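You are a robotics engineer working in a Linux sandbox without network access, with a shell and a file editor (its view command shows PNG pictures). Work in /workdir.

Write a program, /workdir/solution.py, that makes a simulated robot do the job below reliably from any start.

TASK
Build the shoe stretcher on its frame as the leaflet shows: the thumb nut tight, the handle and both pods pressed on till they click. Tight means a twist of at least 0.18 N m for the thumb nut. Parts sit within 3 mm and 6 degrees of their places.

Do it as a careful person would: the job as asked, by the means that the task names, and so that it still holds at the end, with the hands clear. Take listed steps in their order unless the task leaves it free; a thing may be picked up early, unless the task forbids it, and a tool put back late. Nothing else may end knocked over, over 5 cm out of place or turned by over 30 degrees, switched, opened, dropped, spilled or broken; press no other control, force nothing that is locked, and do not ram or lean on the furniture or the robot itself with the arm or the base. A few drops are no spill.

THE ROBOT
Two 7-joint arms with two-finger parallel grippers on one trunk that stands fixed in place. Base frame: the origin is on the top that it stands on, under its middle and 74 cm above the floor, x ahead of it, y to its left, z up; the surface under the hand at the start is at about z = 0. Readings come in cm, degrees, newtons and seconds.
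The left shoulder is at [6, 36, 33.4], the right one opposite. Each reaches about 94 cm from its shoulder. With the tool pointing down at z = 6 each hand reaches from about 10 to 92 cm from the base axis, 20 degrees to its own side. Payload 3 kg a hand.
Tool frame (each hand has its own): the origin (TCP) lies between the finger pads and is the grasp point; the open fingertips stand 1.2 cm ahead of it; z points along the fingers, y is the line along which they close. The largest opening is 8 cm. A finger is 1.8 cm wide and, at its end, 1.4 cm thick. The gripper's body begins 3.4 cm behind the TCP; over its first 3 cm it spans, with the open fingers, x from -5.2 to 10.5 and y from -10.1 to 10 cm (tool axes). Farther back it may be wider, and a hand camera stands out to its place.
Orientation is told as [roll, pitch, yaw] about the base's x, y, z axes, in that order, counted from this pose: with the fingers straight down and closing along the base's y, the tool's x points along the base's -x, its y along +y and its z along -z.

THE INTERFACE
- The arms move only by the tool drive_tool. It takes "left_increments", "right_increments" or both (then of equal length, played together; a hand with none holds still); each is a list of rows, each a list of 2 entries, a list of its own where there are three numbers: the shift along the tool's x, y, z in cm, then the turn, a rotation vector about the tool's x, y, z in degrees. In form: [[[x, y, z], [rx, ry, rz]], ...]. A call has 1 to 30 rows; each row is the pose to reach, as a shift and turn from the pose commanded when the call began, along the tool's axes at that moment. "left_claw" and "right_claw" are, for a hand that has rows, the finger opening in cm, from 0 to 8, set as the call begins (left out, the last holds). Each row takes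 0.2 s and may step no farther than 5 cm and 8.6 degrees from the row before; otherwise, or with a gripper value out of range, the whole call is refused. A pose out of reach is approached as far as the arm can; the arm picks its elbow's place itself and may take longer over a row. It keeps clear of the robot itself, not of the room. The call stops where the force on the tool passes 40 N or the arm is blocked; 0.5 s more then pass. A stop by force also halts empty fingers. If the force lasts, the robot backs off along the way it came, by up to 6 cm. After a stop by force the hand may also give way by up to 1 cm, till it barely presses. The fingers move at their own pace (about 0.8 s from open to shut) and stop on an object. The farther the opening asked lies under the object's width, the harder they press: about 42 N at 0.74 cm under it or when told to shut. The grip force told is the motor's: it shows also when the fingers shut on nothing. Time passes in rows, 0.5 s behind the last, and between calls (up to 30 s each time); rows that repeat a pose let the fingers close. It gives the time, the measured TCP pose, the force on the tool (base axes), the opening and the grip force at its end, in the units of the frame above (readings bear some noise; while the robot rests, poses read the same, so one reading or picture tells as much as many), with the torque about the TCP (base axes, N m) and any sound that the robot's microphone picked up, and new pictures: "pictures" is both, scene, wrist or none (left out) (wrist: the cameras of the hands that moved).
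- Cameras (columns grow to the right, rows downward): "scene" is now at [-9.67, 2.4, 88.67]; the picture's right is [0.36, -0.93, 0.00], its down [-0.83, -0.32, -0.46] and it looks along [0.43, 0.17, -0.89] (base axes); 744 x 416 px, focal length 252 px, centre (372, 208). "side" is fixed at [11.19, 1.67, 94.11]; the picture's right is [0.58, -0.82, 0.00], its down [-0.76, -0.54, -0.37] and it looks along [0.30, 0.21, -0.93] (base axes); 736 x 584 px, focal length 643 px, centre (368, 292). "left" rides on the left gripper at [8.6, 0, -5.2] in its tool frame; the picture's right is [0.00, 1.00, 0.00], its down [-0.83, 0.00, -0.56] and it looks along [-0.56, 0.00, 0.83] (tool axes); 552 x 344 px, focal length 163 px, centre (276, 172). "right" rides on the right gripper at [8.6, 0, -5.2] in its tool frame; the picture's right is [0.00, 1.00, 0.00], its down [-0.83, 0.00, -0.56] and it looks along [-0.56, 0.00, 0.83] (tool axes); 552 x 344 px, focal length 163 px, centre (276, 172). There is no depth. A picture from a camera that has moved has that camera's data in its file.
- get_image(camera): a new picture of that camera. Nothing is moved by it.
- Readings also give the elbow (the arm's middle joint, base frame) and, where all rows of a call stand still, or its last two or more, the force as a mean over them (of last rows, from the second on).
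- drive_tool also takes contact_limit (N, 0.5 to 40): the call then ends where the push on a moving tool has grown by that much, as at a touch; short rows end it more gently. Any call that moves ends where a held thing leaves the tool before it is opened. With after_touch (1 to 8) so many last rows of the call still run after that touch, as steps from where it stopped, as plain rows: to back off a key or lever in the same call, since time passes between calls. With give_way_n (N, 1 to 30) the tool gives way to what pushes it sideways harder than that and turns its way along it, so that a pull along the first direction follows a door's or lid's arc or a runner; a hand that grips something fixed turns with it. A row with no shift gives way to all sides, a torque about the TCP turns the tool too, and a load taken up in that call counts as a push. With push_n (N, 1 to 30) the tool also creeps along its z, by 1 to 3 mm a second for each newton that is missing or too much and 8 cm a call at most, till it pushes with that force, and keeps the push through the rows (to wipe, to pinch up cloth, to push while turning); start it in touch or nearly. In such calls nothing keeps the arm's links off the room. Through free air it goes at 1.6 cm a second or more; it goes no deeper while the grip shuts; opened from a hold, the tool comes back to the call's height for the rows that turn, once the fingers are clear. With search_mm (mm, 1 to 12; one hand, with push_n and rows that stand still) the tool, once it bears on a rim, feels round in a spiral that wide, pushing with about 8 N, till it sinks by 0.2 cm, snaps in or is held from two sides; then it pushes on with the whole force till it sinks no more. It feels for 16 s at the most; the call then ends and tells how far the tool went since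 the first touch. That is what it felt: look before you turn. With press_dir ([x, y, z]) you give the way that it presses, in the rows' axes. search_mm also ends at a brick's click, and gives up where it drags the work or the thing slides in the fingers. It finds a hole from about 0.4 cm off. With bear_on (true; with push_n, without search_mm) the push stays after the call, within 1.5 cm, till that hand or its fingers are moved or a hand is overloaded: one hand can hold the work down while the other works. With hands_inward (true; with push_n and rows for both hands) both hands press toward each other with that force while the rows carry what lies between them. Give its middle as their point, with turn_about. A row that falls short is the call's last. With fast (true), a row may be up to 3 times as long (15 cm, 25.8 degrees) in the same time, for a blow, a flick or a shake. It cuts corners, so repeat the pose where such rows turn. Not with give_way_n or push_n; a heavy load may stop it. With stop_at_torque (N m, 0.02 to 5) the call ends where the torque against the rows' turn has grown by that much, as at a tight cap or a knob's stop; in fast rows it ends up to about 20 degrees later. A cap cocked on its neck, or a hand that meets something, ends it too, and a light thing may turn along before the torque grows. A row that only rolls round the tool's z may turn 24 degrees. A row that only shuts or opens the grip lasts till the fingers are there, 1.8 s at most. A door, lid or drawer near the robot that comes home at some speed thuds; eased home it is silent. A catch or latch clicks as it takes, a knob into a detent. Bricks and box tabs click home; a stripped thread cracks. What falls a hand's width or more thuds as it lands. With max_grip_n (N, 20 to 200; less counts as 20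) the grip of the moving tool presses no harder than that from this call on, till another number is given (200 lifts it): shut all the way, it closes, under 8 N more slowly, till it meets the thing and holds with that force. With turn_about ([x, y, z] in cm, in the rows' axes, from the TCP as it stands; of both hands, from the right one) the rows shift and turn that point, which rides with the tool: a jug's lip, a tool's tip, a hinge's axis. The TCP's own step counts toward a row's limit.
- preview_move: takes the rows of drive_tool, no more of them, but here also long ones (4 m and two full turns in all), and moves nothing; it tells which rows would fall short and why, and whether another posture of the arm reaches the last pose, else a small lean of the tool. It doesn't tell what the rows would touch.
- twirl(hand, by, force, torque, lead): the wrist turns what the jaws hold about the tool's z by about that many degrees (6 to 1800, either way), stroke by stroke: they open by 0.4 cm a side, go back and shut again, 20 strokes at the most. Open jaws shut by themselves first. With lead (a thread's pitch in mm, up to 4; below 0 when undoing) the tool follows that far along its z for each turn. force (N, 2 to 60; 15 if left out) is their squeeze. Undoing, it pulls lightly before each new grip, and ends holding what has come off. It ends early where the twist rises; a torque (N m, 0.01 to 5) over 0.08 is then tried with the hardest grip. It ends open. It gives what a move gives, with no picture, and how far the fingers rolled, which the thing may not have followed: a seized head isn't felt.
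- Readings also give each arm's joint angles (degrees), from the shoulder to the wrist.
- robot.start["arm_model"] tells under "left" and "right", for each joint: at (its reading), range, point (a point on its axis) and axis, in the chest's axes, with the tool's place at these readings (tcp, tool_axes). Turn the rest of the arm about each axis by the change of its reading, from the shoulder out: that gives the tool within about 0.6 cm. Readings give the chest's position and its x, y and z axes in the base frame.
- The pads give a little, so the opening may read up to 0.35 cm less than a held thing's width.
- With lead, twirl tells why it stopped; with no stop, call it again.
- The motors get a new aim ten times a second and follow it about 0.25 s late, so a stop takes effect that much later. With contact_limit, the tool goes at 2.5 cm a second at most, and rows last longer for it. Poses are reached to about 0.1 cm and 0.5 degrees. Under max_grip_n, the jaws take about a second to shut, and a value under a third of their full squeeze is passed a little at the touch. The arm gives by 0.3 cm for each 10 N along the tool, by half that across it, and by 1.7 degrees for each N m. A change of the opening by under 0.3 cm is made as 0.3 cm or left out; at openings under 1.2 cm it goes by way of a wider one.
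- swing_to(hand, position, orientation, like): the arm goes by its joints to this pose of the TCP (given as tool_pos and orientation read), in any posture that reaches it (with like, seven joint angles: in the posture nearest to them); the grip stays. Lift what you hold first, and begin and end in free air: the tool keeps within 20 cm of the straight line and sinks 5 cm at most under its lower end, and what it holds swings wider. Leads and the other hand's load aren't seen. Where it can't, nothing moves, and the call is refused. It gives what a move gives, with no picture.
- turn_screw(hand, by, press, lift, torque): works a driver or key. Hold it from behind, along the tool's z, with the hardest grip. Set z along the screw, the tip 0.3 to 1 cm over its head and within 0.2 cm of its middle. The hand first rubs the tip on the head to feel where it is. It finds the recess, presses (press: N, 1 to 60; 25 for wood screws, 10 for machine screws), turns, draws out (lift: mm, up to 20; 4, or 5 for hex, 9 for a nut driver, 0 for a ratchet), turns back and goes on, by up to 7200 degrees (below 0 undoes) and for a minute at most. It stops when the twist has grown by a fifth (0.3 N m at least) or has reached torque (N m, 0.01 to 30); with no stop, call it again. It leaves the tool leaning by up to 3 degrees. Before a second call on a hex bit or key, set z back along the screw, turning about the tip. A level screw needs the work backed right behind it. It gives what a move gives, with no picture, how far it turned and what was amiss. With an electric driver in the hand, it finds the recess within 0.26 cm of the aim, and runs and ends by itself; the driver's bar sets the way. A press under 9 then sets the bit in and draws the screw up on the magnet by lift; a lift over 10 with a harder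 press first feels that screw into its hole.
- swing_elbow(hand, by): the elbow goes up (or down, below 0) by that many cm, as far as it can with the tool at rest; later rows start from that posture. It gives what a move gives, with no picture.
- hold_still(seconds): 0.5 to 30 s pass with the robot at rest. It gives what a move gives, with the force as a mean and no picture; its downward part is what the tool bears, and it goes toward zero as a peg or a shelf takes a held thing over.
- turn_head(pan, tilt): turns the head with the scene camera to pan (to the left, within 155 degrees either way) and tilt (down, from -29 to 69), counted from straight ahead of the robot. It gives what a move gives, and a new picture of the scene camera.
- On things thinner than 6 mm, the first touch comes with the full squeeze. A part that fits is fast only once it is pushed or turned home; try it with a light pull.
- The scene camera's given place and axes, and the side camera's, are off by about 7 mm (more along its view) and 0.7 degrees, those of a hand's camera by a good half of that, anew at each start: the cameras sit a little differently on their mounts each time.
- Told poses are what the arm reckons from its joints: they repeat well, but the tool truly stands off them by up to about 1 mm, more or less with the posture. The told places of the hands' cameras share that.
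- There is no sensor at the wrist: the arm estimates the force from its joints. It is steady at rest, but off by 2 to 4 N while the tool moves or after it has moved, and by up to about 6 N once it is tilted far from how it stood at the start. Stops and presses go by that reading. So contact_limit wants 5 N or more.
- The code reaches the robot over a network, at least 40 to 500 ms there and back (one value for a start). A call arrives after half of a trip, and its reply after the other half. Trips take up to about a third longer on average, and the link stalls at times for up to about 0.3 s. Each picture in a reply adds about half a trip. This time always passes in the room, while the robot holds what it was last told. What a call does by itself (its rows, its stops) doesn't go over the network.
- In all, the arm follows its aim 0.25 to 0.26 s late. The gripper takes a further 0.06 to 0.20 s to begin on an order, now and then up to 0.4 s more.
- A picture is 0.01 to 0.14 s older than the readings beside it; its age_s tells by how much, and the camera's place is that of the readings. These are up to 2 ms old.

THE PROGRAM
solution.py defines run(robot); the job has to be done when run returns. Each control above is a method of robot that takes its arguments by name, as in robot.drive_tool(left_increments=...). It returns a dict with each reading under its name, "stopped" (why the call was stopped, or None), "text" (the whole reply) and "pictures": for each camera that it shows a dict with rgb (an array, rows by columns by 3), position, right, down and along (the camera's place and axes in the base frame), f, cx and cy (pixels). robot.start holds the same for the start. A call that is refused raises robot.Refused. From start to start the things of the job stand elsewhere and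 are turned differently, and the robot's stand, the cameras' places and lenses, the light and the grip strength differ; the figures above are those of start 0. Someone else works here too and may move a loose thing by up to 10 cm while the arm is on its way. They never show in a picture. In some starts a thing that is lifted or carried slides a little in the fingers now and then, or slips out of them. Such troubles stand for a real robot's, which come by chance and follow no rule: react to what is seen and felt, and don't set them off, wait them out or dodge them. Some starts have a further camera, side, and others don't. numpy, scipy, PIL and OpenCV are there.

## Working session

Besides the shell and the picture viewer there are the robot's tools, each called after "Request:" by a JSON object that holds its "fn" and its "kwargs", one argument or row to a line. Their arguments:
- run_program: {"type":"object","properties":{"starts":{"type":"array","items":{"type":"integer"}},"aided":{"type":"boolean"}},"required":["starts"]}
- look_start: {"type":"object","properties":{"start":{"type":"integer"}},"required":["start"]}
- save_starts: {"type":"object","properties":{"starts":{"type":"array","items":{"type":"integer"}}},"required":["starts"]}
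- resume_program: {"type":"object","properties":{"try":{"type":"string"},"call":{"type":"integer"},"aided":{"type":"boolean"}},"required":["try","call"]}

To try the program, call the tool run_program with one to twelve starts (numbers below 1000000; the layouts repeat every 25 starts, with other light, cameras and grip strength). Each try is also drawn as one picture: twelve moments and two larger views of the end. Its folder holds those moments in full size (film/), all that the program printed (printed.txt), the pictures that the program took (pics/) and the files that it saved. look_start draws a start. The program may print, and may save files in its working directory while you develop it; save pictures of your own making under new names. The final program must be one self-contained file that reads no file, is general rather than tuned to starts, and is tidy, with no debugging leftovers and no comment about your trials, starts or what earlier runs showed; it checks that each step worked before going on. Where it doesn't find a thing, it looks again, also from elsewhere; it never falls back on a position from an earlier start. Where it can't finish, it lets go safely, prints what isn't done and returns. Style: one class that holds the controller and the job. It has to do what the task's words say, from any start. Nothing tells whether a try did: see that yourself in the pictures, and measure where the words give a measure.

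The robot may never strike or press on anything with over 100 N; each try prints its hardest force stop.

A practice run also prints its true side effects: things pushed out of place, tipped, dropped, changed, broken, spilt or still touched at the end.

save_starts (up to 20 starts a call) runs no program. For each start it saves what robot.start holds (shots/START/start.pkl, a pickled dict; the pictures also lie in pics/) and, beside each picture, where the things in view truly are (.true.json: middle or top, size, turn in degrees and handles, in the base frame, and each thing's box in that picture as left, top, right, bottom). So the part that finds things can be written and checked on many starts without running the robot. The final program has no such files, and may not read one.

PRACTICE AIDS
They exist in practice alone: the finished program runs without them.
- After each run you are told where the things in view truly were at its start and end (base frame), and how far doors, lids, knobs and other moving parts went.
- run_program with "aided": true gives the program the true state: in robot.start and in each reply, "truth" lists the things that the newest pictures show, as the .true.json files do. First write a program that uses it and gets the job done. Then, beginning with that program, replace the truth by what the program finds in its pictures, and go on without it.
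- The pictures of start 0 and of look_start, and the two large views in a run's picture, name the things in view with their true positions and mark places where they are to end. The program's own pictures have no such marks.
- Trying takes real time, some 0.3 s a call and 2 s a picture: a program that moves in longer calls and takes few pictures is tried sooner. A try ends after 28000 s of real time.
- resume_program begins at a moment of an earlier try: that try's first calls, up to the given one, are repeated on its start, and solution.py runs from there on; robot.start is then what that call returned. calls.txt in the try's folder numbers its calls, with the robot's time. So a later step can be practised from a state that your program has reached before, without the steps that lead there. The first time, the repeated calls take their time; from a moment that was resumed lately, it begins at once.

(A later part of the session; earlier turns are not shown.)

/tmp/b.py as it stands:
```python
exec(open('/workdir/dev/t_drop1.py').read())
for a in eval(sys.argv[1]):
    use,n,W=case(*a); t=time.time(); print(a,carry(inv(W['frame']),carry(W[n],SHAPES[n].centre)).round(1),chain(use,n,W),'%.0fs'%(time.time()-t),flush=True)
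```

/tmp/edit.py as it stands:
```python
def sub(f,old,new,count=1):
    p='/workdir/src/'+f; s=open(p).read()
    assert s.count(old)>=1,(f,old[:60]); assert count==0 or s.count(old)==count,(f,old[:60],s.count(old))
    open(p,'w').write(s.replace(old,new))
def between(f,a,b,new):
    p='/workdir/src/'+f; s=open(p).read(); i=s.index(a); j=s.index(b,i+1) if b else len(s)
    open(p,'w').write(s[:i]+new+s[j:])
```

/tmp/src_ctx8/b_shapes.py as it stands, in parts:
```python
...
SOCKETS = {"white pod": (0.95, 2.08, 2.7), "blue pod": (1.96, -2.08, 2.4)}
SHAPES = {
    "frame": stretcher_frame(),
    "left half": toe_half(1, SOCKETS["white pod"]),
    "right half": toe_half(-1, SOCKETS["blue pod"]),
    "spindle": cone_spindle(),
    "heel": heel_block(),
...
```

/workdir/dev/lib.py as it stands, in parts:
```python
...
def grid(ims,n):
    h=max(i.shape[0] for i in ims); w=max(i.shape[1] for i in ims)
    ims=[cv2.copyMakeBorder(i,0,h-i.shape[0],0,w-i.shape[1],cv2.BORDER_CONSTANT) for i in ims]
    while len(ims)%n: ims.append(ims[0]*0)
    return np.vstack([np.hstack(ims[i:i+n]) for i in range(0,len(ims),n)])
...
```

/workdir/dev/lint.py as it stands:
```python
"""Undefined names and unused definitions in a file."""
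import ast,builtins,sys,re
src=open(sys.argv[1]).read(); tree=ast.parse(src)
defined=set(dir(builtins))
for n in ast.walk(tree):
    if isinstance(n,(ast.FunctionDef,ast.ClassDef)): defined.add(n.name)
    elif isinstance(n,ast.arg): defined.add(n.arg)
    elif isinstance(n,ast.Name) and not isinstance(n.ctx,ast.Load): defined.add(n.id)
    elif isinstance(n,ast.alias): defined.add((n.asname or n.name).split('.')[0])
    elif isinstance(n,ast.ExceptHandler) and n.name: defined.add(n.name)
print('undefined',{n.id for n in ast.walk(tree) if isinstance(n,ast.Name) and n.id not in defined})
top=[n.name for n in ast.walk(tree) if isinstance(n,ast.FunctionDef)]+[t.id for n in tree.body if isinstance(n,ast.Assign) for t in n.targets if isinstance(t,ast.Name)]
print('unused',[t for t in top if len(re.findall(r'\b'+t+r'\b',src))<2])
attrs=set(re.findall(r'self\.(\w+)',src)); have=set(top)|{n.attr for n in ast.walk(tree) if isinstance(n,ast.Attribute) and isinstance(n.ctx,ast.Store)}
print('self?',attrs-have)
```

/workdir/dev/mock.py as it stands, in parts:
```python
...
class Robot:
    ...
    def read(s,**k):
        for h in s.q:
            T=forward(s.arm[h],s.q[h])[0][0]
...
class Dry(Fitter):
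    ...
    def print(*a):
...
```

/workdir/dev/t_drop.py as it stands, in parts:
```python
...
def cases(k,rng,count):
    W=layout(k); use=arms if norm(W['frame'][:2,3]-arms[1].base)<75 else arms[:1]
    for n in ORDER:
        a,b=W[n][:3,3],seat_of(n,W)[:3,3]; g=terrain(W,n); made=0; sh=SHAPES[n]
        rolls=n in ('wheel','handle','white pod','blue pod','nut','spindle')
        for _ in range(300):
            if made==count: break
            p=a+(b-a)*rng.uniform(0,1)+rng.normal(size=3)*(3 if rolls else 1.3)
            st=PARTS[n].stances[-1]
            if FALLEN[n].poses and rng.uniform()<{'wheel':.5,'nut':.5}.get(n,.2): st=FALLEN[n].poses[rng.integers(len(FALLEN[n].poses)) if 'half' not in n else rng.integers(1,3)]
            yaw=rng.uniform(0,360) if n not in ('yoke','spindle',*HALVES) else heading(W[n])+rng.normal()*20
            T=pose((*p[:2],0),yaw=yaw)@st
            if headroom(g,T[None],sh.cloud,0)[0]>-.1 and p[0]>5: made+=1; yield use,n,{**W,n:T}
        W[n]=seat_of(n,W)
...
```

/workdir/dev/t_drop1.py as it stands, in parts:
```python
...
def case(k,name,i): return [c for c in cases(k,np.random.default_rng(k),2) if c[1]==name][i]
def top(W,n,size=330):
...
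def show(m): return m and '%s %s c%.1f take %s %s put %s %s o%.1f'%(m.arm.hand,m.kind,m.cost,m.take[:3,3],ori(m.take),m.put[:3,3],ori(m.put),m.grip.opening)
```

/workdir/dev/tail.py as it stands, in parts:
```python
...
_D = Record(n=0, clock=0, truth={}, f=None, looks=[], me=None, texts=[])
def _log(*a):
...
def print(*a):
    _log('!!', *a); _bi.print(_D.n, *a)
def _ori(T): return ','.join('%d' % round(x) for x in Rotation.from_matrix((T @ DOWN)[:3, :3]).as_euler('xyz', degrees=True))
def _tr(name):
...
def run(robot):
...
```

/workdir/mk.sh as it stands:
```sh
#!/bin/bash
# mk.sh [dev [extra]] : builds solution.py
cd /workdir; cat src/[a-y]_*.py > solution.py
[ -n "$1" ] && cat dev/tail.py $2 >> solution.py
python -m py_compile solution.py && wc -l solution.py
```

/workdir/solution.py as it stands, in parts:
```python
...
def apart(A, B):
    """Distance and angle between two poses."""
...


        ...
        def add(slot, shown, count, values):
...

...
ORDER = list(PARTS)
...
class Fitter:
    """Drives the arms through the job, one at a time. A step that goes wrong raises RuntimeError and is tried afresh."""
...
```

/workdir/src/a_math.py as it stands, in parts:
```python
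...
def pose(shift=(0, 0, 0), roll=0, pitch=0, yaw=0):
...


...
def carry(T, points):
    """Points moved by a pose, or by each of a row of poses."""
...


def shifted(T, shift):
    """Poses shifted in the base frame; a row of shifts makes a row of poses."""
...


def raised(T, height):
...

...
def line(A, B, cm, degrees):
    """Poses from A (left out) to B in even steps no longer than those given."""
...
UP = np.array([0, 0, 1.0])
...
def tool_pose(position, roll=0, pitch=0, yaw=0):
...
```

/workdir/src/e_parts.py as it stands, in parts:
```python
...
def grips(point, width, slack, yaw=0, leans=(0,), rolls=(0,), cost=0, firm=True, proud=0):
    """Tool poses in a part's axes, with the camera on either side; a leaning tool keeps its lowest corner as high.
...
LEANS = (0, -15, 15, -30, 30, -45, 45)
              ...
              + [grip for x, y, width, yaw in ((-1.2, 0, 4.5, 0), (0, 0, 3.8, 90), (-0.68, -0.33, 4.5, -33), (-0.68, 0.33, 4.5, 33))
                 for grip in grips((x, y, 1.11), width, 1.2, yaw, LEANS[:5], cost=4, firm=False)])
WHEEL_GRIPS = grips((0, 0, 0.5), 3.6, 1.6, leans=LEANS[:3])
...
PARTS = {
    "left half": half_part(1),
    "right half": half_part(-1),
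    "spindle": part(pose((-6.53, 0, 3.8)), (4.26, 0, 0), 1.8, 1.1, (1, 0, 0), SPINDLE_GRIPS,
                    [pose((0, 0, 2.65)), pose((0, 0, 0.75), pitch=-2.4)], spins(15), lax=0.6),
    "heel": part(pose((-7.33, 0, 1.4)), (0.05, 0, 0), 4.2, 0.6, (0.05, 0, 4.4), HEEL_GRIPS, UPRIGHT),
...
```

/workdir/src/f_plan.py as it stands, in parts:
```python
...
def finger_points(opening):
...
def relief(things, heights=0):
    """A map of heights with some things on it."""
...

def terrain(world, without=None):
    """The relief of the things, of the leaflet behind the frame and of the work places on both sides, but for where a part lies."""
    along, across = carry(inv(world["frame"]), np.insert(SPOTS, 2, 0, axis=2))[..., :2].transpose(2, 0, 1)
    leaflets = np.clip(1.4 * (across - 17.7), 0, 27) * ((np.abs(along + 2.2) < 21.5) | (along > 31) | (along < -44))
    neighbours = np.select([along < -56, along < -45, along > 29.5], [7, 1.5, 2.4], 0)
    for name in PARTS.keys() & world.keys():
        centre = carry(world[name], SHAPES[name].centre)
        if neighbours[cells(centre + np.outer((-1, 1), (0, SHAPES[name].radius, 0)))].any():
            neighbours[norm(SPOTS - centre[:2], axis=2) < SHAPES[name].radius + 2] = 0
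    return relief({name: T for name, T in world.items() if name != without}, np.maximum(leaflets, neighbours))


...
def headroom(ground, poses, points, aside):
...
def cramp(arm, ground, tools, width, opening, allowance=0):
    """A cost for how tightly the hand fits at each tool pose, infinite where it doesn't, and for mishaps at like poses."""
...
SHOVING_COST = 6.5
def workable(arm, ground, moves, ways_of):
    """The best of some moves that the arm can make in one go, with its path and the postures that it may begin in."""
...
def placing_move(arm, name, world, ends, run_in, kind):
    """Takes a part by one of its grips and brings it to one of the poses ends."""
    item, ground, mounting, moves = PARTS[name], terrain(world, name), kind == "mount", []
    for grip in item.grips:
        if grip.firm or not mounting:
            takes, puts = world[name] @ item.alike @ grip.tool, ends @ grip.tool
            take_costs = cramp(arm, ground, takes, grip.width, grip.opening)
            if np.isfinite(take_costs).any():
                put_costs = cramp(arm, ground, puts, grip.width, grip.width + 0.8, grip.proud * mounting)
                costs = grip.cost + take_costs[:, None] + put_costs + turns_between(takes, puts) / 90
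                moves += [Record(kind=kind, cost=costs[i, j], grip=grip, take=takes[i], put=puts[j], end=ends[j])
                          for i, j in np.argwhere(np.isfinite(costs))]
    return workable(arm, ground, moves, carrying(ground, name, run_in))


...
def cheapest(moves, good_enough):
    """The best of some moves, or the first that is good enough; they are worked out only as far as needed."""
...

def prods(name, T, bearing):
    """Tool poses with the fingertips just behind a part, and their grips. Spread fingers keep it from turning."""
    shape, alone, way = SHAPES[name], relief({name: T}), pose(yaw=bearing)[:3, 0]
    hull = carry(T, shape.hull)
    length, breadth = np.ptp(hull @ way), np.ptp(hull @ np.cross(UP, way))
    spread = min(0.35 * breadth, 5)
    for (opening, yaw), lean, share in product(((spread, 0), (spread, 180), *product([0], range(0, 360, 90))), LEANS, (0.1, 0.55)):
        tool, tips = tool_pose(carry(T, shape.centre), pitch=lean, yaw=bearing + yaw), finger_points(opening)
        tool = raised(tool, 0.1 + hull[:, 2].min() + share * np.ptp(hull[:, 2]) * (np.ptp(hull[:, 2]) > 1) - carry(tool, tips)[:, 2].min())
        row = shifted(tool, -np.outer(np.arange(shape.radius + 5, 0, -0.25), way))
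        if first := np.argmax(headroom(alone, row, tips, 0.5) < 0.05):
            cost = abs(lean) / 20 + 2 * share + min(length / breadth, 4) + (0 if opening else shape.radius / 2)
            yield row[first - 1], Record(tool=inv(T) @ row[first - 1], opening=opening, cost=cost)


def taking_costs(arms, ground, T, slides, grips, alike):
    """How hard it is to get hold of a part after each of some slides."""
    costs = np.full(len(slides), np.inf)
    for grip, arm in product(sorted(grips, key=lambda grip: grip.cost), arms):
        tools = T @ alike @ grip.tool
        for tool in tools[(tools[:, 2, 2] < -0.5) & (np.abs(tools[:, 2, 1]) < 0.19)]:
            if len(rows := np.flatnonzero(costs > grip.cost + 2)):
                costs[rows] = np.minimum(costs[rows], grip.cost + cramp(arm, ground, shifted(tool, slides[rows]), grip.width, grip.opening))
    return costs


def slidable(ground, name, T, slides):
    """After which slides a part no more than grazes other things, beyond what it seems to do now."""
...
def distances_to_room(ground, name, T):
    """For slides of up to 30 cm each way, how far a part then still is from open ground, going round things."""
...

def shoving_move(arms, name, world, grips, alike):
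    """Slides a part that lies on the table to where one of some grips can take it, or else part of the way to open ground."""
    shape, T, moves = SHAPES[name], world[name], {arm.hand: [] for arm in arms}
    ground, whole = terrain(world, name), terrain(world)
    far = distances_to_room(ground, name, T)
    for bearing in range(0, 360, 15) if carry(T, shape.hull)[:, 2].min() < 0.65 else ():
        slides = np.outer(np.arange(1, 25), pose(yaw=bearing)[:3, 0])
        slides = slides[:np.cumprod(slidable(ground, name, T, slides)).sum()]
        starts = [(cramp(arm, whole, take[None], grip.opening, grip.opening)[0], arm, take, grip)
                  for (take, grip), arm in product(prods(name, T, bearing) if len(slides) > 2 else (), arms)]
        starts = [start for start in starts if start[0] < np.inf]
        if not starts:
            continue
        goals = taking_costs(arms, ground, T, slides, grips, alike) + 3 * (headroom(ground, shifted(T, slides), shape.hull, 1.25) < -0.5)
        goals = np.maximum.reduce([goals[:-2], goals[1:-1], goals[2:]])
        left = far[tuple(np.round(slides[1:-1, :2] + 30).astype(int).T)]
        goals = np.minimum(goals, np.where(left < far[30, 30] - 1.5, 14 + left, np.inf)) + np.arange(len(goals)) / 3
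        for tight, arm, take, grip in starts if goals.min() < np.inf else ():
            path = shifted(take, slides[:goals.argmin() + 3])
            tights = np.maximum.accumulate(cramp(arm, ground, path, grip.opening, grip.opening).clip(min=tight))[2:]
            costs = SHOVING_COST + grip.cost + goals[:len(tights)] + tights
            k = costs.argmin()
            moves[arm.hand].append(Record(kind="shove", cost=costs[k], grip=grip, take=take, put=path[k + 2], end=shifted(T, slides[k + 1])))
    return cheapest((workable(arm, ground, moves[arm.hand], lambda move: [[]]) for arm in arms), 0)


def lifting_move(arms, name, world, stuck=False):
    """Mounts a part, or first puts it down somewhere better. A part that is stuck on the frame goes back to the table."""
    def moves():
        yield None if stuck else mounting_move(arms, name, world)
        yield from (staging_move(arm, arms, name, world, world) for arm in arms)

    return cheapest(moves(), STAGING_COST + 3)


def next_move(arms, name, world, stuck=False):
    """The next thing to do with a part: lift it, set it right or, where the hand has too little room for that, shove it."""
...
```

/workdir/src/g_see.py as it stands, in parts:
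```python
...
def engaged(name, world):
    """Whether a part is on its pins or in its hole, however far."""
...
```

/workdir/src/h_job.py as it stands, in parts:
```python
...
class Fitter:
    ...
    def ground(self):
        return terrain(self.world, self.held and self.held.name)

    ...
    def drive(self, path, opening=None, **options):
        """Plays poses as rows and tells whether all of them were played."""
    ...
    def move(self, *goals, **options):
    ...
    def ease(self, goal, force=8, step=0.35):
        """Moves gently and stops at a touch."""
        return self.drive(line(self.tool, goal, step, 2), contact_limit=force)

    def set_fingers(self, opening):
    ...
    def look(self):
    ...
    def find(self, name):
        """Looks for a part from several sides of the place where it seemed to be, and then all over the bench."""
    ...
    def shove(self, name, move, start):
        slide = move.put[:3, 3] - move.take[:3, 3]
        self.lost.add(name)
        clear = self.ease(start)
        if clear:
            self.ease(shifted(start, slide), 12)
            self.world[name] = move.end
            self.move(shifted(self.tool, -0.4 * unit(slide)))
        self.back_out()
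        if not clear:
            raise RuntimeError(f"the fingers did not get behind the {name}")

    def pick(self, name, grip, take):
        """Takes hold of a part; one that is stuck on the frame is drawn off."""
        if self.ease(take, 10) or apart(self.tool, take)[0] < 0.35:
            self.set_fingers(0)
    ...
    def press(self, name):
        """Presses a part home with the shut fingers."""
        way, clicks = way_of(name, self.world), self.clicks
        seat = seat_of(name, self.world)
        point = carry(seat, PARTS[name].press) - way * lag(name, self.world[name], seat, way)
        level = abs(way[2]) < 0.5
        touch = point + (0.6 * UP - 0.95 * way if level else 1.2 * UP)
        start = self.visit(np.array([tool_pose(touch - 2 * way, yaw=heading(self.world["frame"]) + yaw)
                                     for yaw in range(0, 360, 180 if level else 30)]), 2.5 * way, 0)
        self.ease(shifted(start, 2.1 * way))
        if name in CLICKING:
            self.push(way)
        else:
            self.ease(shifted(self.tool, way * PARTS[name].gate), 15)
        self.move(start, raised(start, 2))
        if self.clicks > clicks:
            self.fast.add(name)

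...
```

```bash
cd /workdir; export OMP_NUM_THREADS=1; cat > /tmp/e7.py <<'E'
exec(open('/tmp/edit.py').read())
sub('e_parts.py','''                 for grip in grips((x, y, 1.11), width, 1.2, yaw, LEANS[:5], cost=4, firm=False)])''','''                 for lean in LEANS[:5] for grip in grips((x, y, 1.11), width, 1.2, yaw, [lean], cost=4 + abs(3 * y), firm=not (lean or y))])''')
E
python /tmp/e7.py; cat > /tmp/c.py <<'E'
exec(open('/workdir/dev/t_drop1.py').read())
ims=[]
for a in eval(sys.argv[1]):
    use,n,W=case(*a); print(a)
    for _ in range(3):
        ims.append(top(W,n)); t=time.time(); m=next_move(use,n,W); print('  ',show(m),m and m.end[:3,3],'%.0fs'%(time.time()-t),flush=True)
        if not m or m.kind=='mount': break
        W={**W,n:m.end}
cv2.imwrite('/workdir/pics/look.png',grid(ims,3))
E
python /tmp/c.py "[(0,'yoke',1),(16,'yoke',0),(16,'yoke',1),(0,'nut',0)]"
```

```text
(0, 'yoke', 1)
   left shove c44.3 take [42.16 15.97  1.44] 0,15,0 put [42.16 19.97  1.44] 0,15,0 o0.0 [42.16 22.95  0.15] 3s
   left shove c45.0 take [42.16 18.72  1.44] 0,-15,180 put [42.16 24.72  1.44] 0,-15,180 o0.0 [42.16 27.95  0.15] 3s
   None None 2s
(16, 'yoke', 0)
   left stage c14.5 take [42.8  23.71  1.45] 0,15,-1 put [43.   -1.24  1.45] 0,15,-10 o5.0 [43.   -1.24  0.15] 5s
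   left mount c4.1 take [43.   -1.24  1.26] 0,0,-10 put [36.5  16.74  7.26] 0,0,0 o5.0 [36.5  16.74  6.15] 0s
(16, 'yoke', 1)
   None None 2s
(0, 'nut', 0)
   None None 7s
```

View /workdir/pics/look.png

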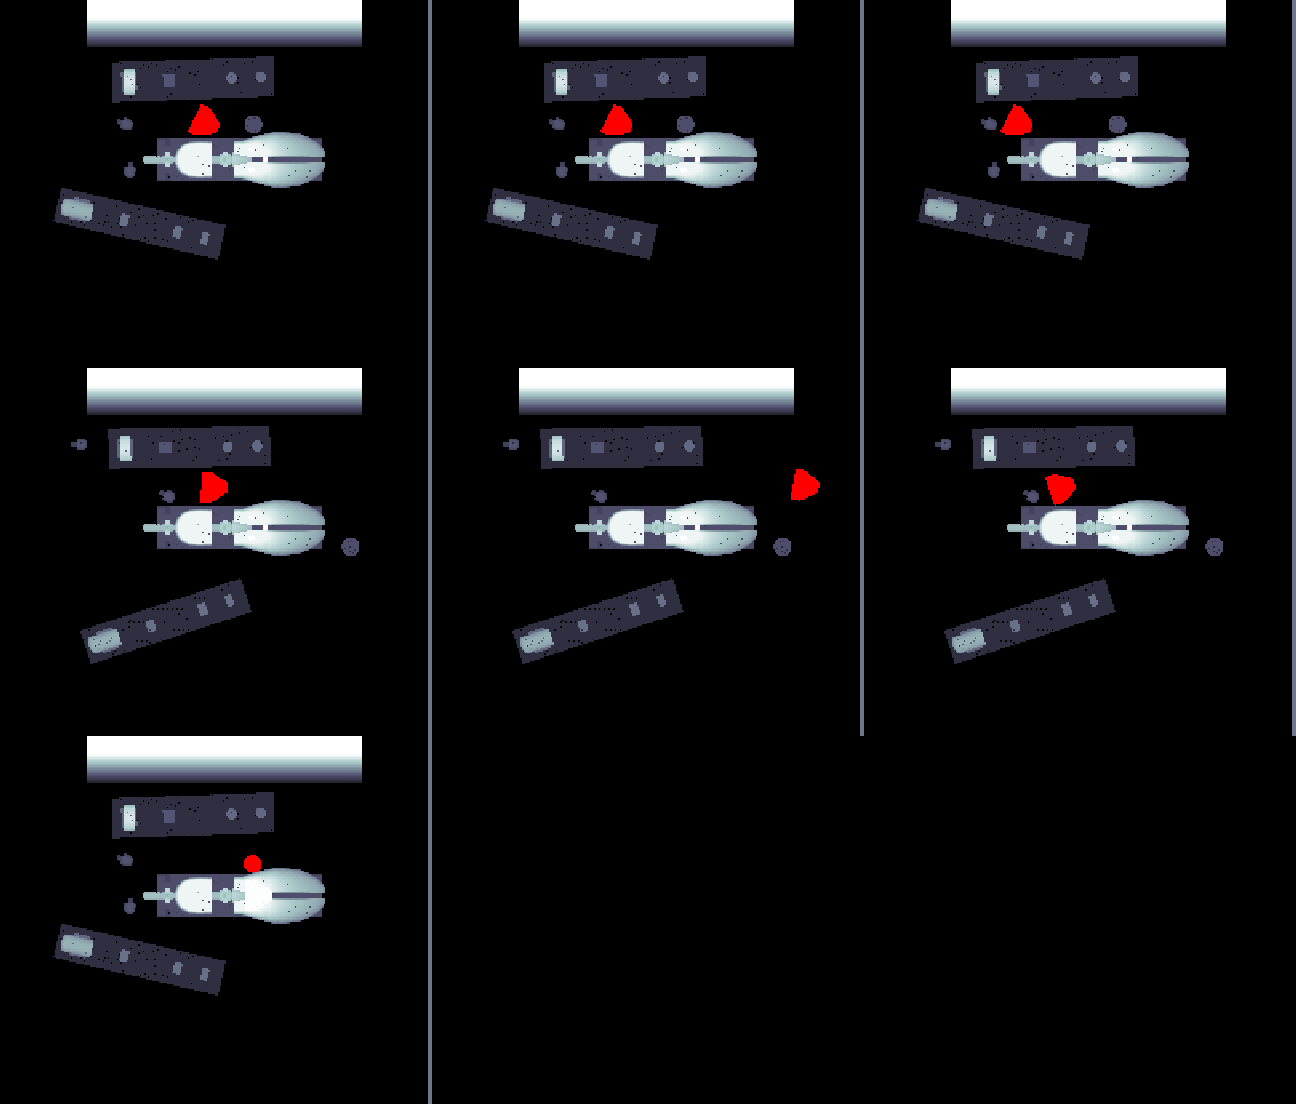

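```bash
cd /workdir; export OMP_NUM_THREADS=1; cat > /tmp/e8.py <<'E'
exec(open('/tmp/edit.py').read())
between('f_plan.py','def prods(','def taking_costs(','''def prods(name, T, bearing):
    """Tool poses with the fingertips just behind a part, and their grips. Spread fingers keep it from turning."""
    shape, alone = SHAPES[name], relief({name: T})
    hull, (way, aside, _) = carry(T, shape.hull), pose(yaw=bearing)[:3, :3].T
    length, breadth, height = np.ptp(hull @ np.c_[way, aside, UP], axis=0)
    spread = min(0.35 * breadth, 5)
    for (opening, yaw), lean, share, offset in product(((spread, 0), (spread, 180), *product([0], range(0, 360, 90))), LEANS,
                                                       (0.1, 0.55) if height > 1 else (0,), (0, -0.7, 0.7)):
        tool, tips = tool_pose(carry(T, shape.centre) + offset * aside, pitch=lean, yaw=bearing + yaw) @ pose((0, 0, -1)), finger_points(opening)
        tool = raised(tool, 0.1 + hull[:, 2].min() + share * height - carry(tool, tips)[:, 2].min())
        row = shifted(tool, -np.outer(np.arange(shape.radius + 5, 0, -0.25), way))
        if first := np.argmax(headroom(alone, row, tips, 0.5) < 0.05):
            cost = abs(lean) / 20 + 2 * share + 4 * abs(offset) + min(length / breadth, 4) + (0 if opening else shape.radius / 2)
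            yield row[first - 1], Record(tool=inv(T) @ row[first - 1], opening=opening, cost=cost)


''')
between('f_plan.py','def shoving_move(','def lifting_move(','''def shoving_move(arms, name, world, grips, alike):
    """Slides a part that lies on the table to where one of some grips can take it, or else part of the way to open ground.

    At a cost, small loose parts are swept along.
    """
    shape, T, moves = SHAPES[name], world[name], {arm.hand: [] for arm in arms}
    small = [other for other in ("nut", *SOCKETS) if other != name and other in world and not engaged(other, world)]
    whole, ground, swept = terrain(world), terrain(world, [name]), terrain(world, [name, *small])
    far = distances_to_room(swept, name, T)
    for bearing in range(0, 360, 15) if carry(T, shape.hull)[:, 2].min() < 0.65 else ():
        slides = np.outer(np.arange(1, 25), pose(yaw=bearing)[:3, 0])
        slides = slides[:np.cumprod(slidable(swept, name, T, slides)).sum()]
        starts = [(cramp(arm, whole, take[None], grip.opening, grip.opening)[0], arm, take, grip)
                  for (take, grip), arm in product(prods(name, T, bearing) if len(slides) > 2 else (), arms)]
        starts = [start for start in starts if start[0] < np.inf]
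        if not starts:
            continue
        goals = taking_costs(arms, ground, T, slides, grips, alike) + 3 * (headroom(ground, shifted(T, slides), shape.hull, 1.25) < -0.5)
        left = far[tuple(np.round(slides[1:-1, :2] + 30).astype(int).T)]
        goals = np.minimum(np.max([goals[:-2], goals[1:-1], goals[2:]], 0), np.where(left < far[30, 30] - 1.5, 14 + left, np.inf))
        goals += np.arange(len(goals)) / 3 + 8 * (1 - np.cumprod(slidable(ground, name, T, slides))[2:])
        for tight, arm, take, grip in starts if goals.min() < np.inf else ():
            path = shifted(take, slides[:goals.argmin() + 3])
            tights = np.maximum.accumulate(cramp(arm, swept, path, grip.opening, grip.opening).clip(min=tight))[2:]
            costs = SHOVING_COST + grip.cost + goals[:len(tights)] + tights
            k = costs.argmin()
            near = [other for other in small if norm((path[:k + 3] - world[other])[:, :2, 3], axis=1).min() < 2 * shape.radius + 3]
            moves[arm.hand].append(Record(kind="shove", cost=costs[k], grip=grip, take=take, put=path[k + 2],
                                          end=shifted(T, slides[k + 1]), near=near))
    return cheapest((workable(arm, swept, moves[arm.hand], lambda move: [[]]) for arm in arms), 0)


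''')
sub('f_plan.py','def terrain(world, without=None):','def terrain(world, without=()):')
sub('f_plan.py','if name != without}','if name not in without}')
sub('f_plan.py','terrain(world, name)','terrain(world, [name])',0)
sub('g_see.py','terrain(world, name)','terrain(world, [name])',0) if 'terrain(world, name)' in open('/workdir/src/g_see.py').read() else 0
sub('h_job.py','terrain(self.world, self.held and self.held.name)','terrain(self.world, [self.held.name] if self.held else [])')
sub('h_job.py','''        if not clear:
            raise RuntimeError(f"the fingers did not get behind the {name}")
''','''        if not clear:
            raise RuntimeError(f"the fingers did not get behind the {name}")
        self.lost.update(move.near)
        for other in move.near:
            self.find(other)
''')
sub('h_job.py','''        """Moves gently and stops at a touch."""
        return self.drive(line(self.tool, goal, step, 2), contact_limit=force)
''','''        """Moves gently, creeping over the last of the way, and stops at a touch."""
        path = [self.tool, *line(self.tool, goal, step, 2)]
        return self.drive(path[1:-2] + line(path[-3:][0], goal, 0.12, 2), contact_limit=force)
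''')
sub('h_job.py','self.ease(shifted(self.tool, way * PARTS[name].gate), 15)','self.ease(shifted(self.tool, way * PARTS[name].gate), 15, 0.15)')
E
python /tmp/e8.py; sed -i 's/terrain(W,n)/terrain(W,[n])/' dev/t_drop.py dev/t_drop1.py; grep -n "terrain(" src/*.py | cut -c1-140; (timeout 560 python /tmp/b.py "[(0,'yoke',0),(0,'yoke',1),(0,'nut',0),(2,'white pod',0)]" & timeout 560 python /tmp/b.py "[(16,'yoke',1),(0,'spindle',0),(0,'blue pod',0)]"; wait)
```

```text
src/f_plan.py:38:def terrain(world, without=()):
src/f_plan.py:219:    item, ground, mounting, moves = PARTS[name], terrain(world, [name]), kind == "mount", []
src/f_plan.py:255:    heights = np.maximum(terrain(world, [name]).heights, TRUNK)
src/f_plan.py:328:    T, ground = world[name], terrain(world, [name])
src/f_plan.py:391:    whole, ground, swept = terrain(world), terrain(world, [name]), terrain(world, [name, *small])
src/h_job.py:51:        return terrain(self.world, [self.held.name] if self.held else [])
(0, 'yoke', 0) [-2.5  5.5  0.2] (True, 'sh31 mo4 ') 5s
(16, 'yoke', 1) [-6.4  6.3  0.2] (True, 'sh36 mo10 ') 9s
(0, 'yoke', 1) [-5.1  5.7  0.2] (True, 'sh38 sh30 mo4 ') 18s
(0, 'spindle', 0) [-3.2 -5.9  0.8] (True, 'sh23 st5 mo0 ') 25s
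(0, 'nut', 0) [2.1 4.9 0.7] (True, 'sh33 ri20 ri12 mo0 ') 29s
(0, 'blue pod', 0) [-7.3 -4.5  0.8] (True, 'sh21 st6 mo1 ') 28s
(2, 'white pod', 0) [-7.8 -7.5  0.8] (True, 'st19 mo13 ') 125s
```

```bash
cd /workdir; export OMP_NUM_THREADS=1; cat > dev/x_drop.py <<'E'

class _Clumsy(Fitter):
    def insert(s, name, move):
        if name in s.victims:
            s.victims.remove(name)
            end = int(np.argmin([apart(T, move.put)[0] + apart(T, move.put)[1] / 10 for T in move.path]))
            path = move.path[:max(end - 1, 2)]
            k = int(s.luck.integers(1, len(path)))
            s.drive(path[:k])
            s.held = None
            s.drive(path[k:k + 2], s.opening + 1.2)
            s.world[name] = s.tool @ move.grip.holds
            s.lost.add(name)
            raise RuntimeError(f"DROPPED {name}")
        Fitter.insert(s, name, move)
def _main(robot):
    me = _Clumsy(robot)
    me.luck = np.random.default_rng(int(robot.start["pictures"]["left"]["rgb"].sum()))
    me.victims = list(me.luck.choice(ORDER, 4, replace=False))
    me.run()
E
python - <<'E'
s=open('/workdir/dev/tail.py').read()
s=s.replace("_log('!!', *a); _bi.print(_D.n, *a)","_log('!!', *a)\n    if a[0].startswith(('Stopped', 'Not done', 'The shoe')) or 'DROP' in a[0] or 'slipped' in a[0]: _bi.print(_D.n, a[0].replace('Trying again: ', ''))")
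open('/workdir/dev/tail.py','w').write(s)
E
./mk.sh dev dev/x_drop.py; python dev/lint.py solution.py; python dev/mock.py "[24,20]"; nohup sh -c "python dev/t_drop.py 'range(1,25,2)' 2 a > /tmp/da.txt" >/dev/null 2>&1 &
```

```text
2038 solution.py
undefined set()
unused ['__getattr__']
self? set()
24 wh*8 le>12 le0 ri4 sp15 he6 yo7 nu0 wh1 ha1 wh4 bl5 | calls 133 swings 10 short 0 60s
20 le>10 le0 RI1 sp20 he2 yo2 nu0 wh4 ha3 wh5 bl*7 bl2 | calls 138 swings 15 short 0 66s
```

Request:
{"fn": "run_program", "kwargs": {
  "starts": [200,201,202,204,205,208,210,211],
  "aided": true
}}

```text
start 200: the program ran to its end; ended at 1109 s after 460 calls; force stops 0; side effects: none; picture: runs/033_start200/film.png
truly, at the start (base frame, cm): left toe half middle [47.7, -0.1, 2.2], turned -60.0 degrees; right toe half middle [25.0, -5.7, 2.2], turned -121.0 degrees; heel block middle [48.6, 41.9, 2.2], turned -63.0 degrees; cone spindle middle [25.7, 26.8, 2.6], turned 77.0 degrees; knurled wheel middle [48.7, 31.9, 3.4], turned 92.0 degrees; yoke plate middle [48.9, 25.6, 1.8], turned -88.0 degrees; thumb nut middle [42.0, 12.5, 0.7], turned -20.0 degrees; stretcher handle middle [28.7, 40.2, 2.6], turned 77.0 degrees; white bunion pod middle [42.2, 32.7, 0.8], turned -110.0 degrees; blue bunion pod middle [34.9, 31.9, 0.8], turned 176.0 degrees; leaflet middle [64.6, 17.0, 13.3], turned -90.0 degrees; stretcher frame middle [36.5, 14.8, 4.0], turned -90.0 degrees; fittings board middle [49.0, 21.9, 1.0], turned -88.0 degrees; rubber top piece middle [45.0, -18.0, 0.4], turned -80.0 degrees; green strap middle [43.5, 61.5, 0.4]; green strap end middle [33.7, 61.6, 0.6], turned -90.0 degrees
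truly, at the end (base frame, cm): left toe half middle [38.8, 8.3, 3.6], turned -90.0 degrees; right toe half middle [34.2, 8.4, 3.6], turned -91.0 degrees; heel block middle [36.5, 22.0, 3.6], turned -90.0 degrees; cone spindle middle [36.6, 21.1, 3.8], turned 0.0 degrees; knurled wheel middle [36.6, 26.9, 3.7], turned 0.0 degrees; yoke plate middle [36.6, 11.6, 5.9], turned -90.0 degrees; thumb nut middle [36.5, 10.6, 6.8], turned -91.0 degrees; stretcher handle middle [36.6, 30.3, 3.8], turned 0.0 degrees; white bunion pod middle [39.0, 7.4, 4.3], turned -179.0 degrees; blue bunion pod middle [34.0, 6.4, 4.0], turned 5.0 degrees; stretcher frame middle [36.5, 14.7, 4.0], turned -90.0 degrees; fittings board middle [49.0, 21.9, 1.0], turned -88.0 degrees; pale lift middle [36.3, -18.0, 0.4], turned -95.0 degrees; dark lift middle [27.5, -17.9, 0.4], turned -83.0 degrees; spindle rest middle [26.5, 30.3, 1.2], turned -103.0 degrees; leaflet middle [64.6, 17.0, 13.3], turned -90.0 degrees
141 DROPPED spindle.
254 DROPPED wheel.
294 DROPPED handle.
375 DROPPED blue pod.
460 The shoe stretcher is built.

start 201: the program ran to its end; ended at 991 s after 409 calls; force stops 0; side effects: none; picture: runs/033_start201/film.png
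truly, at the start (base frame, cm): left toe half middle [46.1, 3.6, 2.2], turned -88.0 degrees; right toe half middle [23.9, 3.3, 2.2], turned -97.0 degrees; heel block middle [38.8, 43.5, 2.2], turned -154.0 degrees; cone spindle middle [27.8, 25.8, 2.6], turned 88.0 degrees; knurled wheel middle [49.8, 35.5, 3.4], turned 148.0 degrees; yoke plate middle [49.9, 29.2, 1.8], turned -89.0 degrees; thumb nut middle [46.7, 15.4, 1.1], turned 96.0 degrees; stretcher handle middle [28.2, 39.5, 2.6], turned 88.0 degrees; white bunion pod middle [29.6, 9.7, 0.8], turned -5.0 degrees; blue bunion pod middle [36.8, -6.9, 0.8], turned 134.0 degrees; green strap end middle [33.7, 61.6, 0.6], turned -90.0 degrees; green strap middle [43.5, 61.5, 0.4]; leaflet middle [64.6, 17.0, 13.3], turned -90.0 degrees; red strap end middle [35.6, 67.6, 0.6], turned -90.0 degrees; red strap middle [43.5, 67.6, 0.4]; green strap end middle [53.3, 61.6, 0.6], turned -90.0 degrees
truly, at the end (base frame, cm): left toe half middle [38.8, 8.3, 3.6], turned -90.0 degrees; right toe half middle [34.3, 8.3, 3.6], turned -90.0 degrees; heel block middle [36.5, 21.9, 3.6], turned -90.0 degrees; cone spindle middle [36.5, 21.1, 3.8], turned 0.0 degrees; knurled wheel middle [36.5, 27.0, 3.7], turned -180.0 degrees; yoke plate middle [36.5, 11.6, 5.9], turned -90.0 degrees; thumb nut middle [36.5, 10.6, 6.8], turned 54.0 degrees; stretcher handle middle [36.5, 30.3, 3.8], turned 1.0 degrees; white bunion pod middle [39.0, 7.4, 4.3], turned -68.0 degrees; blue bunion pod middle [34.1, 6.4, 4.0], turned 106.0 degrees; stretcher frame middle [36.5, 14.7, 4.0], turned -90.0 degrees; spindle rest middle [28.0, 29.3, 1.2], turned -93.0 degrees; pale lift middle [36.4, -18.0, 0.4], turned -95.0 degrees; dark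 lift middle [27.5, -17.9, 0.4], turned -83.0 degrees; fittings board middle [50.0, 25.5, 1.0], turned -89.0 degrees; leaflet middle [64.6, 17.0, 13.3], turned -90.0 degrees
60 DROPPED left half.
122 DROPPED spindle.
259 DROPPED wheel.
365 DROPPED blue pod.
409 The shoe stretcher is built.

start 202: the program ran to its end; ended at 1306 s after 535 calls; force stops 0; side effects: none; picture: runs/033_start202/film.png
truly, at the start (base frame, cm): left toe half middle [44.9, -10.6, 2.2], turned -79.0 degrees; right toe half middle [21.5, -8.0, 2.2], turned -98.0 degrees; heel block middle [48.1, 39.9, 2.2], turned 6.0 degrees; cone spindle middle [24.2, 20.3, 2.6], turned 87.0 degrees; knurled wheel middle [45.2, 29.8, 3.4], turned 97.0 degrees; yoke plate middle [45.9, 23.5, 1.8], turned -83.0 degrees; thumb nut middle [28.9, 1.7, 0.7], turned -125.0 degrees; stretcher handle middle [24.8, 34.0, 2.6], turned 87.0 degrees; white bunion pod middle [27.6, 20.5, 0.8], turned -11.0 degrees; blue bunion pod middle [31.3, -8.0, 0.8], turned 84.0 degrees; leaflet middle [64.6, 12.0, 13.3], turned -90.0 degrees; green strap end middle [53.3, 56.6, 0.6], turned -90.0 degrees; green strap middle [43.5, 56.5, 0.4]; red strap end middle [51.4, 62.6, 0.6], turned -90.0 degrees; red strap middle [43.5, 62.6, 0.4]; green strap end middle [33.7, 56.6, 0.6], turned -90.0 degrees
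truly, at the end (base frame, cm): left toe half middle [38.8, 3.3, 3.6], turned -90.0 degrees; right toe half middle [34.2, 3.2, 3.6], turned -90.0 degrees; heel block middle [36.5, 16.9, 3.6], turned -90.0 degrees; cone spindle middle [36.5, 16.0, 3.8], turned 180.0 degrees; knurled wheel middle [36.4, 21.8, 3.7], turned 177.0 degrees; yoke plate middle [36.5, 6.5, 5.9], turned -90.0 degrees; thumb nut middle [36.4, 5.5, 6.8], turned 159.0 degrees; stretcher handle middle [36.4, 25.3, 3.8], turned 0.0 degrees; white bunion pod middle [38.9, 2.3, 4.3], turned 56.0 degrees; blue bunion pod middle [34.0, 1.3, 4.0], turned 120.0 degrees; stretcher frame middle [36.4, 9.7, 4.0], turned -90.0 degrees; fittings board middle [46.4, 19.8, 1.0], turned -83.0 degrees; pale lift middle [36.3, -23.0, 0.4], turned -95.0 degrees; spindle rest middle [24.4, 23.8, 1.2], turned -93.0 degrees; dark lift middle [27.5, -22.9, 0.4], turned -83.0 degrees; leaflet middle [64.6, 12.0, 13.3], turned -90.0 degrees
66 DROPPED right half.
131 the heel slipped out of the fingers.
301 the nut slipped out of the fingers.
383 DROPPED handle.
479 DROPPED blue pod.
535 The shoe stretcher is built.

start 204: the program ran to its end; ended at 1214 s after 500 calls; force stops 0; side effects: none; picture: runs/033_start204/film.png
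truly, at the start (base frame, cm): left toe half middle [49.2, -9.4, 2.2], turned -109.0 degrees; right toe half middle [19.3, -1.5, 2.2], turned -88.0 degrees; heel block middle [45.6, 40.7, 2.2], turned -85.0 degrees; cone spindle middle [18.8, 18.5, 2.6], turned 78.0 degrees; knurled wheel middle [44.6, 27.8, 3.4], turned 91.0 degrees; yoke plate middle [44.7, 21.5, 1.8], turned -89.0 degrees; thumb nut middle [30.9, 30.0, 0.7], turned 9.0 degrees; stretcher handle middle [21.6, 32.0, 2.6], turned 78.0 degrees; white bunion pod middle [26.6, 0.0, 0.8], turned -89.0 degrees; blue bunion pod middle [30.3, 6.4, 0.8], turned 149.0 degrees; leaflet middle [64.6, 12.0, 13.3], turned -90.0 degrees; fittings board middle [44.7, 17.8, 1.0], turned -89.0 degrees; stretcher frame middle [36.5, 9.8, 4.0], turned -90.0 degrees; wing nut middle [52.3, -25.2, 1.2], turned -90.0 degrees; green strap middle [43.5, 56.5, 0.4]; green strap end middle [53.3, 56.6, 0.6], turned -90.0 degrees
truly, at the end (base frame, cm): left toe half middle [38.8, 3.3, 3.6], turned -90.0 degrees; right toe half middle [34.2, 3.3, 3.6], turned -90.0 degrees; heel block middle [36.5, 17.0, 3.6], turned -90.0 degrees; cone spindle middle [36.6, 16.1, 3.8], turned 0.0 degrees; knurled wheel middle [36.6, 22.0, 3.7], turned 180.0 degrees; yoke plate middle [36.5, 6.6, 5.9], turned -90.0 degrees; thumb nut middle [36.5, 5.6, 6.8], turned -115.0 degrees; stretcher handle middle [36.6, 25.3, 3.8], turned 180.0 degrees; white bunion pod middle [39.0, 2.3, 4.3], turned -55.0 degrees; blue bunion pod middle [34.0, 1.4, 4.0], turned 90.0 degrees; stretcher frame middle [36.5, 9.7, 4.0], turned -90.0 degrees; fittings board middle [44.7, 17.8, 1.0], turned -89.0 degrees; pale lift middle [36.3, -23.0, 0.4],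 turned -95.0 degrees; dark lift middle [27.5, -22.9, 0.4], turned -83.0 degrees; spindle rest middle [19.5, 22.0, 1.2], turned -102.0 degrees; leaflet middle [64.6, 12.0, 13.3], turned -90.0 degrees
91 DROPPED spindle.
259 DROPPED wheel.
307 DROPPED handle.
447 DROPPED blue pod.
500 The shoe stretcher is built.

start 205: the program ran to its end; ended at 1359 s after 537 calls; force stops 0; side effects: none; picture: runs/033_start205/film.png
truly, at the start (base frame, cm): left toe half middle [48.7, -7.5, 2.2], turned -88.0 degrees; right toe half middle [15.6, 1.5, 2.2], turned -119.0 degrees; heel block middle [43.3, 42.3, 2.2], turned -8.0 degrees; cone spindle middle [28.3, 19.6, 2.6], turned 89.0 degrees; knurled wheel middle [45.4, 27.7, 3.4], turned 85.0 degrees; yoke plate middle [44.9, 21.3, 1.8], turned -94.0 degrees; thumb nut middle [45.4, 34.7, 0.7], turned 178.0 degrees; stretcher handle middle [28.7, 33.3, 2.6], turned 89.0 degrees; white bunion pod middle [50.4, 14.3, 0.8], turned 58.0 degrees; blue bunion pod middle [36.3, 31.7, 0.8], turned 5.0 degrees; green strap end middle [33.7, 56.6, 0.6], turned -90.0 degrees; green strap middle [43.5, 56.5, 0.4]; red strap end middle [35.6, 62.6, 0.6], turned -90.0 degrees; red strap middle [43.5, 62.6, 0.4]; green strap end middle [53.3, 56.6, 0.6], turned -90.0 degrees; leaflet middle [64.6, 12.0, 13.3], turned -90.0 degrees
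truly, at the end (base frame, cm): left toe half middle [38.9, 3.4, 3.6], turned -90.0 degrees; right toe half middle [12.5, 2.7, 1.9], turned 152.0 degrees; heel block middle [43.3, 42.3, 2.2], turned -8.0 degrees; cone spindle middle [28.3, 19.9, 2.6], turned 109.0 degrees; knurled wheel middle [45.4, 27.7, 3.4], turned 174.0 degrees; yoke plate middle [44.9, 21.3, 1.8], turned -94.0 degrees; thumb nut middle [45.4, 34.7, 0.7], turned 178.0 degrees; stretcher handle middle [28.7, 33.3, 2.6], turned 89.0 degrees; white bunion pod middle [50.4, 14.3, 0.8], turned 58.0 degrees; blue bunion pod middle [36.3, 31.7, 0.8], turned 5.0 degrees; stretcher frame middle [36.5, 9.7, 4.0], turned -90.0 degrees; pale lift middle [36.4, -23.0, 0.4], turned -95.0 degrees; dark lift middle [27.5, -22.9, 0.4], turned -83.0 degrees; rubber top piece middle [45.0, -23.0, 0.4], turned -80.0 degrees; fittings board middle [44.6, 17.7, 1.0], turned -94.0 degrees; wooden caul middle [46.2, -43.0, 1.8], turned -90.0 degrees
60 DROPPED left half.
129 the left half slipped out of the fingers.
147 the left half slipped out of the fingers.
253 DROPPED right half.
536 Stopped: the right half could not be mounted.
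537 Not done: right half, spindle, heel, yoke, nut, wheel, handle, white pod, blue pod.

start 208: the program ran to its end; ended at 932 s after 474 calls; force stops 0; side effects: none; picture: runs/033_start208/film.png
truly, at the start (base frame, cm): left toe half middle [50.5, -8.2, 2.2], turned -88.0 degrees; right toe half middle [27.5, -9.5, 2.2], turned -121.0 degrees; heel block middle [34.4, 32.2, 2.2], turned -42.0 degrees; cone spindle middle [18.5, 16.8, 2.6], turned 73.0 degrees; knurled wheel middle [48.5, 28.4, 3.4], turned 94.0 degrees; yoke plate middle [48.9, 22.1, 1.8], turned -86.0 degrees; thumb nut middle [41.9, 31.4, 0.7], turned -110.0 degrees; stretcher handle middle [22.5, 30.0, 2.6], turned 73.0 degrees; white bunion pod middle [42.9, 36.3, 0.8], turned 123.0 degrees; blue bunion pod middle [41.6, -5.5, 0.8], turned -86.0 degrees; leaflet middle [64.6, 12.0, 13.3], turned -90.0 degrees; fittings board middle [49.1, 18.4, 1.0], turned -86.0 degrees; stretcher frame middle [36.5, 9.8, 4.0], turned -90.0 degrees; green strap middle [43.5, 56.5, 0.4]; green strap end middle [53.3, 56.6, 0.6], turned -90.0 degrees; green strap end middle [33.7, 56.6, 0.6], turned -90.0 degrees
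truly, at the end (base frame, cm): left toe half middle [38.7, 3.3, 3.6], turned -90.0 degrees; right toe half middle [34.2, 3.3, 3.6], turned -90.0 degrees; heel block middle [36.5, 17.0, 3.6], turned -90.0 degrees; cone spindle middle [36.5, 16.2, 3.8], turned 0.0 degrees; knurled wheel middle [36.6, 22.1, 3.7], turned -1.0 degrees; yoke plate middle [36.5, 6.6, 5.9], turned -91.0 degrees; thumb nut middle [36.5, 5.5, 6.8], turned -127.0 degrees; stretcher handle middle [36.7, 25.4, 3.8], turned -1.0 degrees; white bunion pod middle [38.9, 2.3, 4.3], turned -81.0 degrees; blue bunion pod middle [34.0, 1.4, 4.0], turned -141.0 degrees; stretcher frame middle [36.5, 9.7, 4.0], turned -90.0 degrees; fittings board middle [49.1, 18.4, 1.0], turned -86.0 degrees; spindle rest middle [19.5, 20.3, 1.2], turned -107.0 degrees; pale lift middle [36.4, -23.0, 0.4], turned -95.0 degrees; dark lift middle [27.5, -22.9, 0.4], turned -83.0 degrees; leaflet middle [64.6, 12.0, 13.3], turned -90.0 degrees
65 DROPPED left half.
196 DROPPED nut.
236 DROPPED wheel.
293 DROPPED handle.
474 The shoe stretcher is built.

start 210: the program ran to its end; ended at 1224 s after 518 calls; force stops 1, the hardest at 40 N; side effects: none; picture: runs/033_start210/film.png
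truly, at the start (base frame, cm): left toe half middle [49.1, -10.6, 2.2], turned -80.0 degrees; right toe half middle [25.4, -1.6, 2.2], turned -123.0 degrees; heel block middle [49.7, 37.4, 2.2], turned -163.0 degrees; cone spindle middle [20.5, 20.4, 2.6], turned 72.0 degrees; knurled wheel middle [49.6, 27.1, 3.4], turned 87.0 degrees; yoke plate middle [49.3, 20.8, 1.8], turned -93.0 degrees; thumb nut middle [38.5, 29.6, 0.7], turned -173.0 degrees; stretcher handle middle [24.8, 33.4, 2.6], turned 72.0 degrees; white bunion pod middle [31.8, 26.3, 0.8], turned 111.0 degrees; blue bunion pod middle [42.9, 22.4, 0.8], turned 123.0 degrees; leaflet middle [64.6, 12.0, 13.3], turned -90.0 degrees; green strap end middle [33.7, 56.6, 0.6], turned -90.0 degrees; green strap middle [43.5, 56.5, 0.4]; red strap end middle [35.6, 62.6, 0.6], turned -90.0 degrees; red strap middle [43.5, 62.6, 0.4]; green strap end middle [53.3, 56.6, 0.6], turned -90.0 degrees
truly, at the end (base frame, cm): left toe half middle [38.7, 3.3, 3.6], turned -90.0 degrees; right toe half middle [34.2, 3.3, 3.6], turned -90.0 degrees; heel block middle [36.5, 16.9, 3.6], turned -89.0 degrees; cone spindle middle [36.5, 16.0, 3.8], turned 0.0 degrees; knurled wheel middle [36.5, 22.1, 3.7], turned 1.0 degrees; yoke plate middle [36.5, 6.6, 5.9], turned -90.0 degrees; thumb nut middle [36.5, 5.5, 6.8], turned 156.0 degrees; stretcher handle middle [36.5, 25.3, 3.8], turned 180.0 degrees; white bunion pod middle [38.9, 2.3, 4.3], turned 133.0 degrees; blue bunion pod middle [34.0, 1.3, 4.0], turned -151.0 degrees; stretcher frame middle [36.5, 9.7, 4.0], turned -90.0 degrees; fittings board middle [49.1, 17.2, 1.0], turned -93.0 degrees; pale lift middle [36.4, -23.0, 0.4], turned -95.0 degrees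; dark lift middle [27.5, -22.9, 0.4], turned -83.0 degrees; leaflet middle [64.6, 12.0, 13.3], turned -90.0 degrees; spindle rest middle [21.6, 23.8, 1.2], turned -108.0 degrees
138 DROPPED spindle.
236 DROPPED nut.
278 DROPPED wheel.
378 DROPPED handle.
518 The shoe stretcher is built.

start 211: the program ran to its end; ended at 1091 s after 463 calls; force stops 0; side effects: none; picture: runs/033_start211/film.png
truly, at the start (base frame, cm): left toe half middle [47.7, -7.0, 2.2], turned -105.0 degrees; right toe half middle [19.4, -2.2, 2.2], turned -53.0 degrees; heel block middle [31.5, 41.0, 2.2], turned -164.0 degrees; cone spindle middle [22.8, 17.9, 2.6], turned 79.0 degrees; knurled wheel middle [48.9, 31.5, 3.4], turned 85.0 degrees; yoke plate middle [48.3, 25.2, 1.8], turned -95.0 degrees; thumb nut middle [36.5, 28.7, 0.7], turned 85.0 degrees; stretcher handle middle [25.6, 31.4, 2.6], turned 79.0 degrees; white bunion pod middle [29.3, -0.7, 0.8], turned -165.0 degrees; blue bunion pod middle [43.4, 5.0, 0.8], turned 150.0 degrees; leaflet middle [64.6, 12.0, 13.3], turned -90.0 degrees; stretcher frame middle [36.5, 9.8, 4.0], turned -90.0 degrees; green strap middle [43.5, 56.5, 0.4]; green strap end middle [53.3, 56.6, 0.6], turned -90.0 degrees; rubber top piece middle [45.0, -23.0, 0.4], turned -80.0 degrees; green strap end middle [33.7, 56.6, 0.6], turned -90.0 degrees
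truly, at the end (base frame, cm): left toe half middle [38.8, 3.4, 3.6], turned -90.0 degrees; right toe half middle [34.2, 3.3, 3.6], turned -90.0 degrees; heel block middle [36.4, 17.0, 3.6], turned -90.0 degrees; cone spindle middle [36.4, 16.1, 3.8], turned -180.0 degrees; knurled wheel middle [36.4, 22.1, 3.7], turned 1.0 degrees; yoke plate middle [36.5, 6.7, 5.9], turned -90.0 degrees; thumb nut middle [36.5, 5.6, 6.8], turned 59.0 degrees; stretcher handle middle [36.3, 25.4, 3.8], turned -179.0 degrees; white bunion pod middle [39.0, 2.4, 4.3], turned -7.0 degrees; blue bunion pod middle [34.1, 1.4, 4.0], turned 30.0 degrees; stretcher frame middle [36.5, 9.7, 4.0], turned -90.0 degrees; spindle rest middle [23.5, 21.5, 1.2], turned -101.0 degrees; pale lift middle [36.4, -23.0, 0.4], turned -95.0 degrees; fittings board middle [47.9, 21.6, 1.0], turned -95.0 degrees; dark lift middle [27.5, -22.9, 0.4], turned -83.0 degrees; leaflet middle [64.6, 12.0, 13.3], turned -90.0 degrees
160 DROPPED heel.
200 DROPPED yoke.
337 DROPPED white pod.
420 DROPPED blue pod.
463 The shoe stretcher is built.
```

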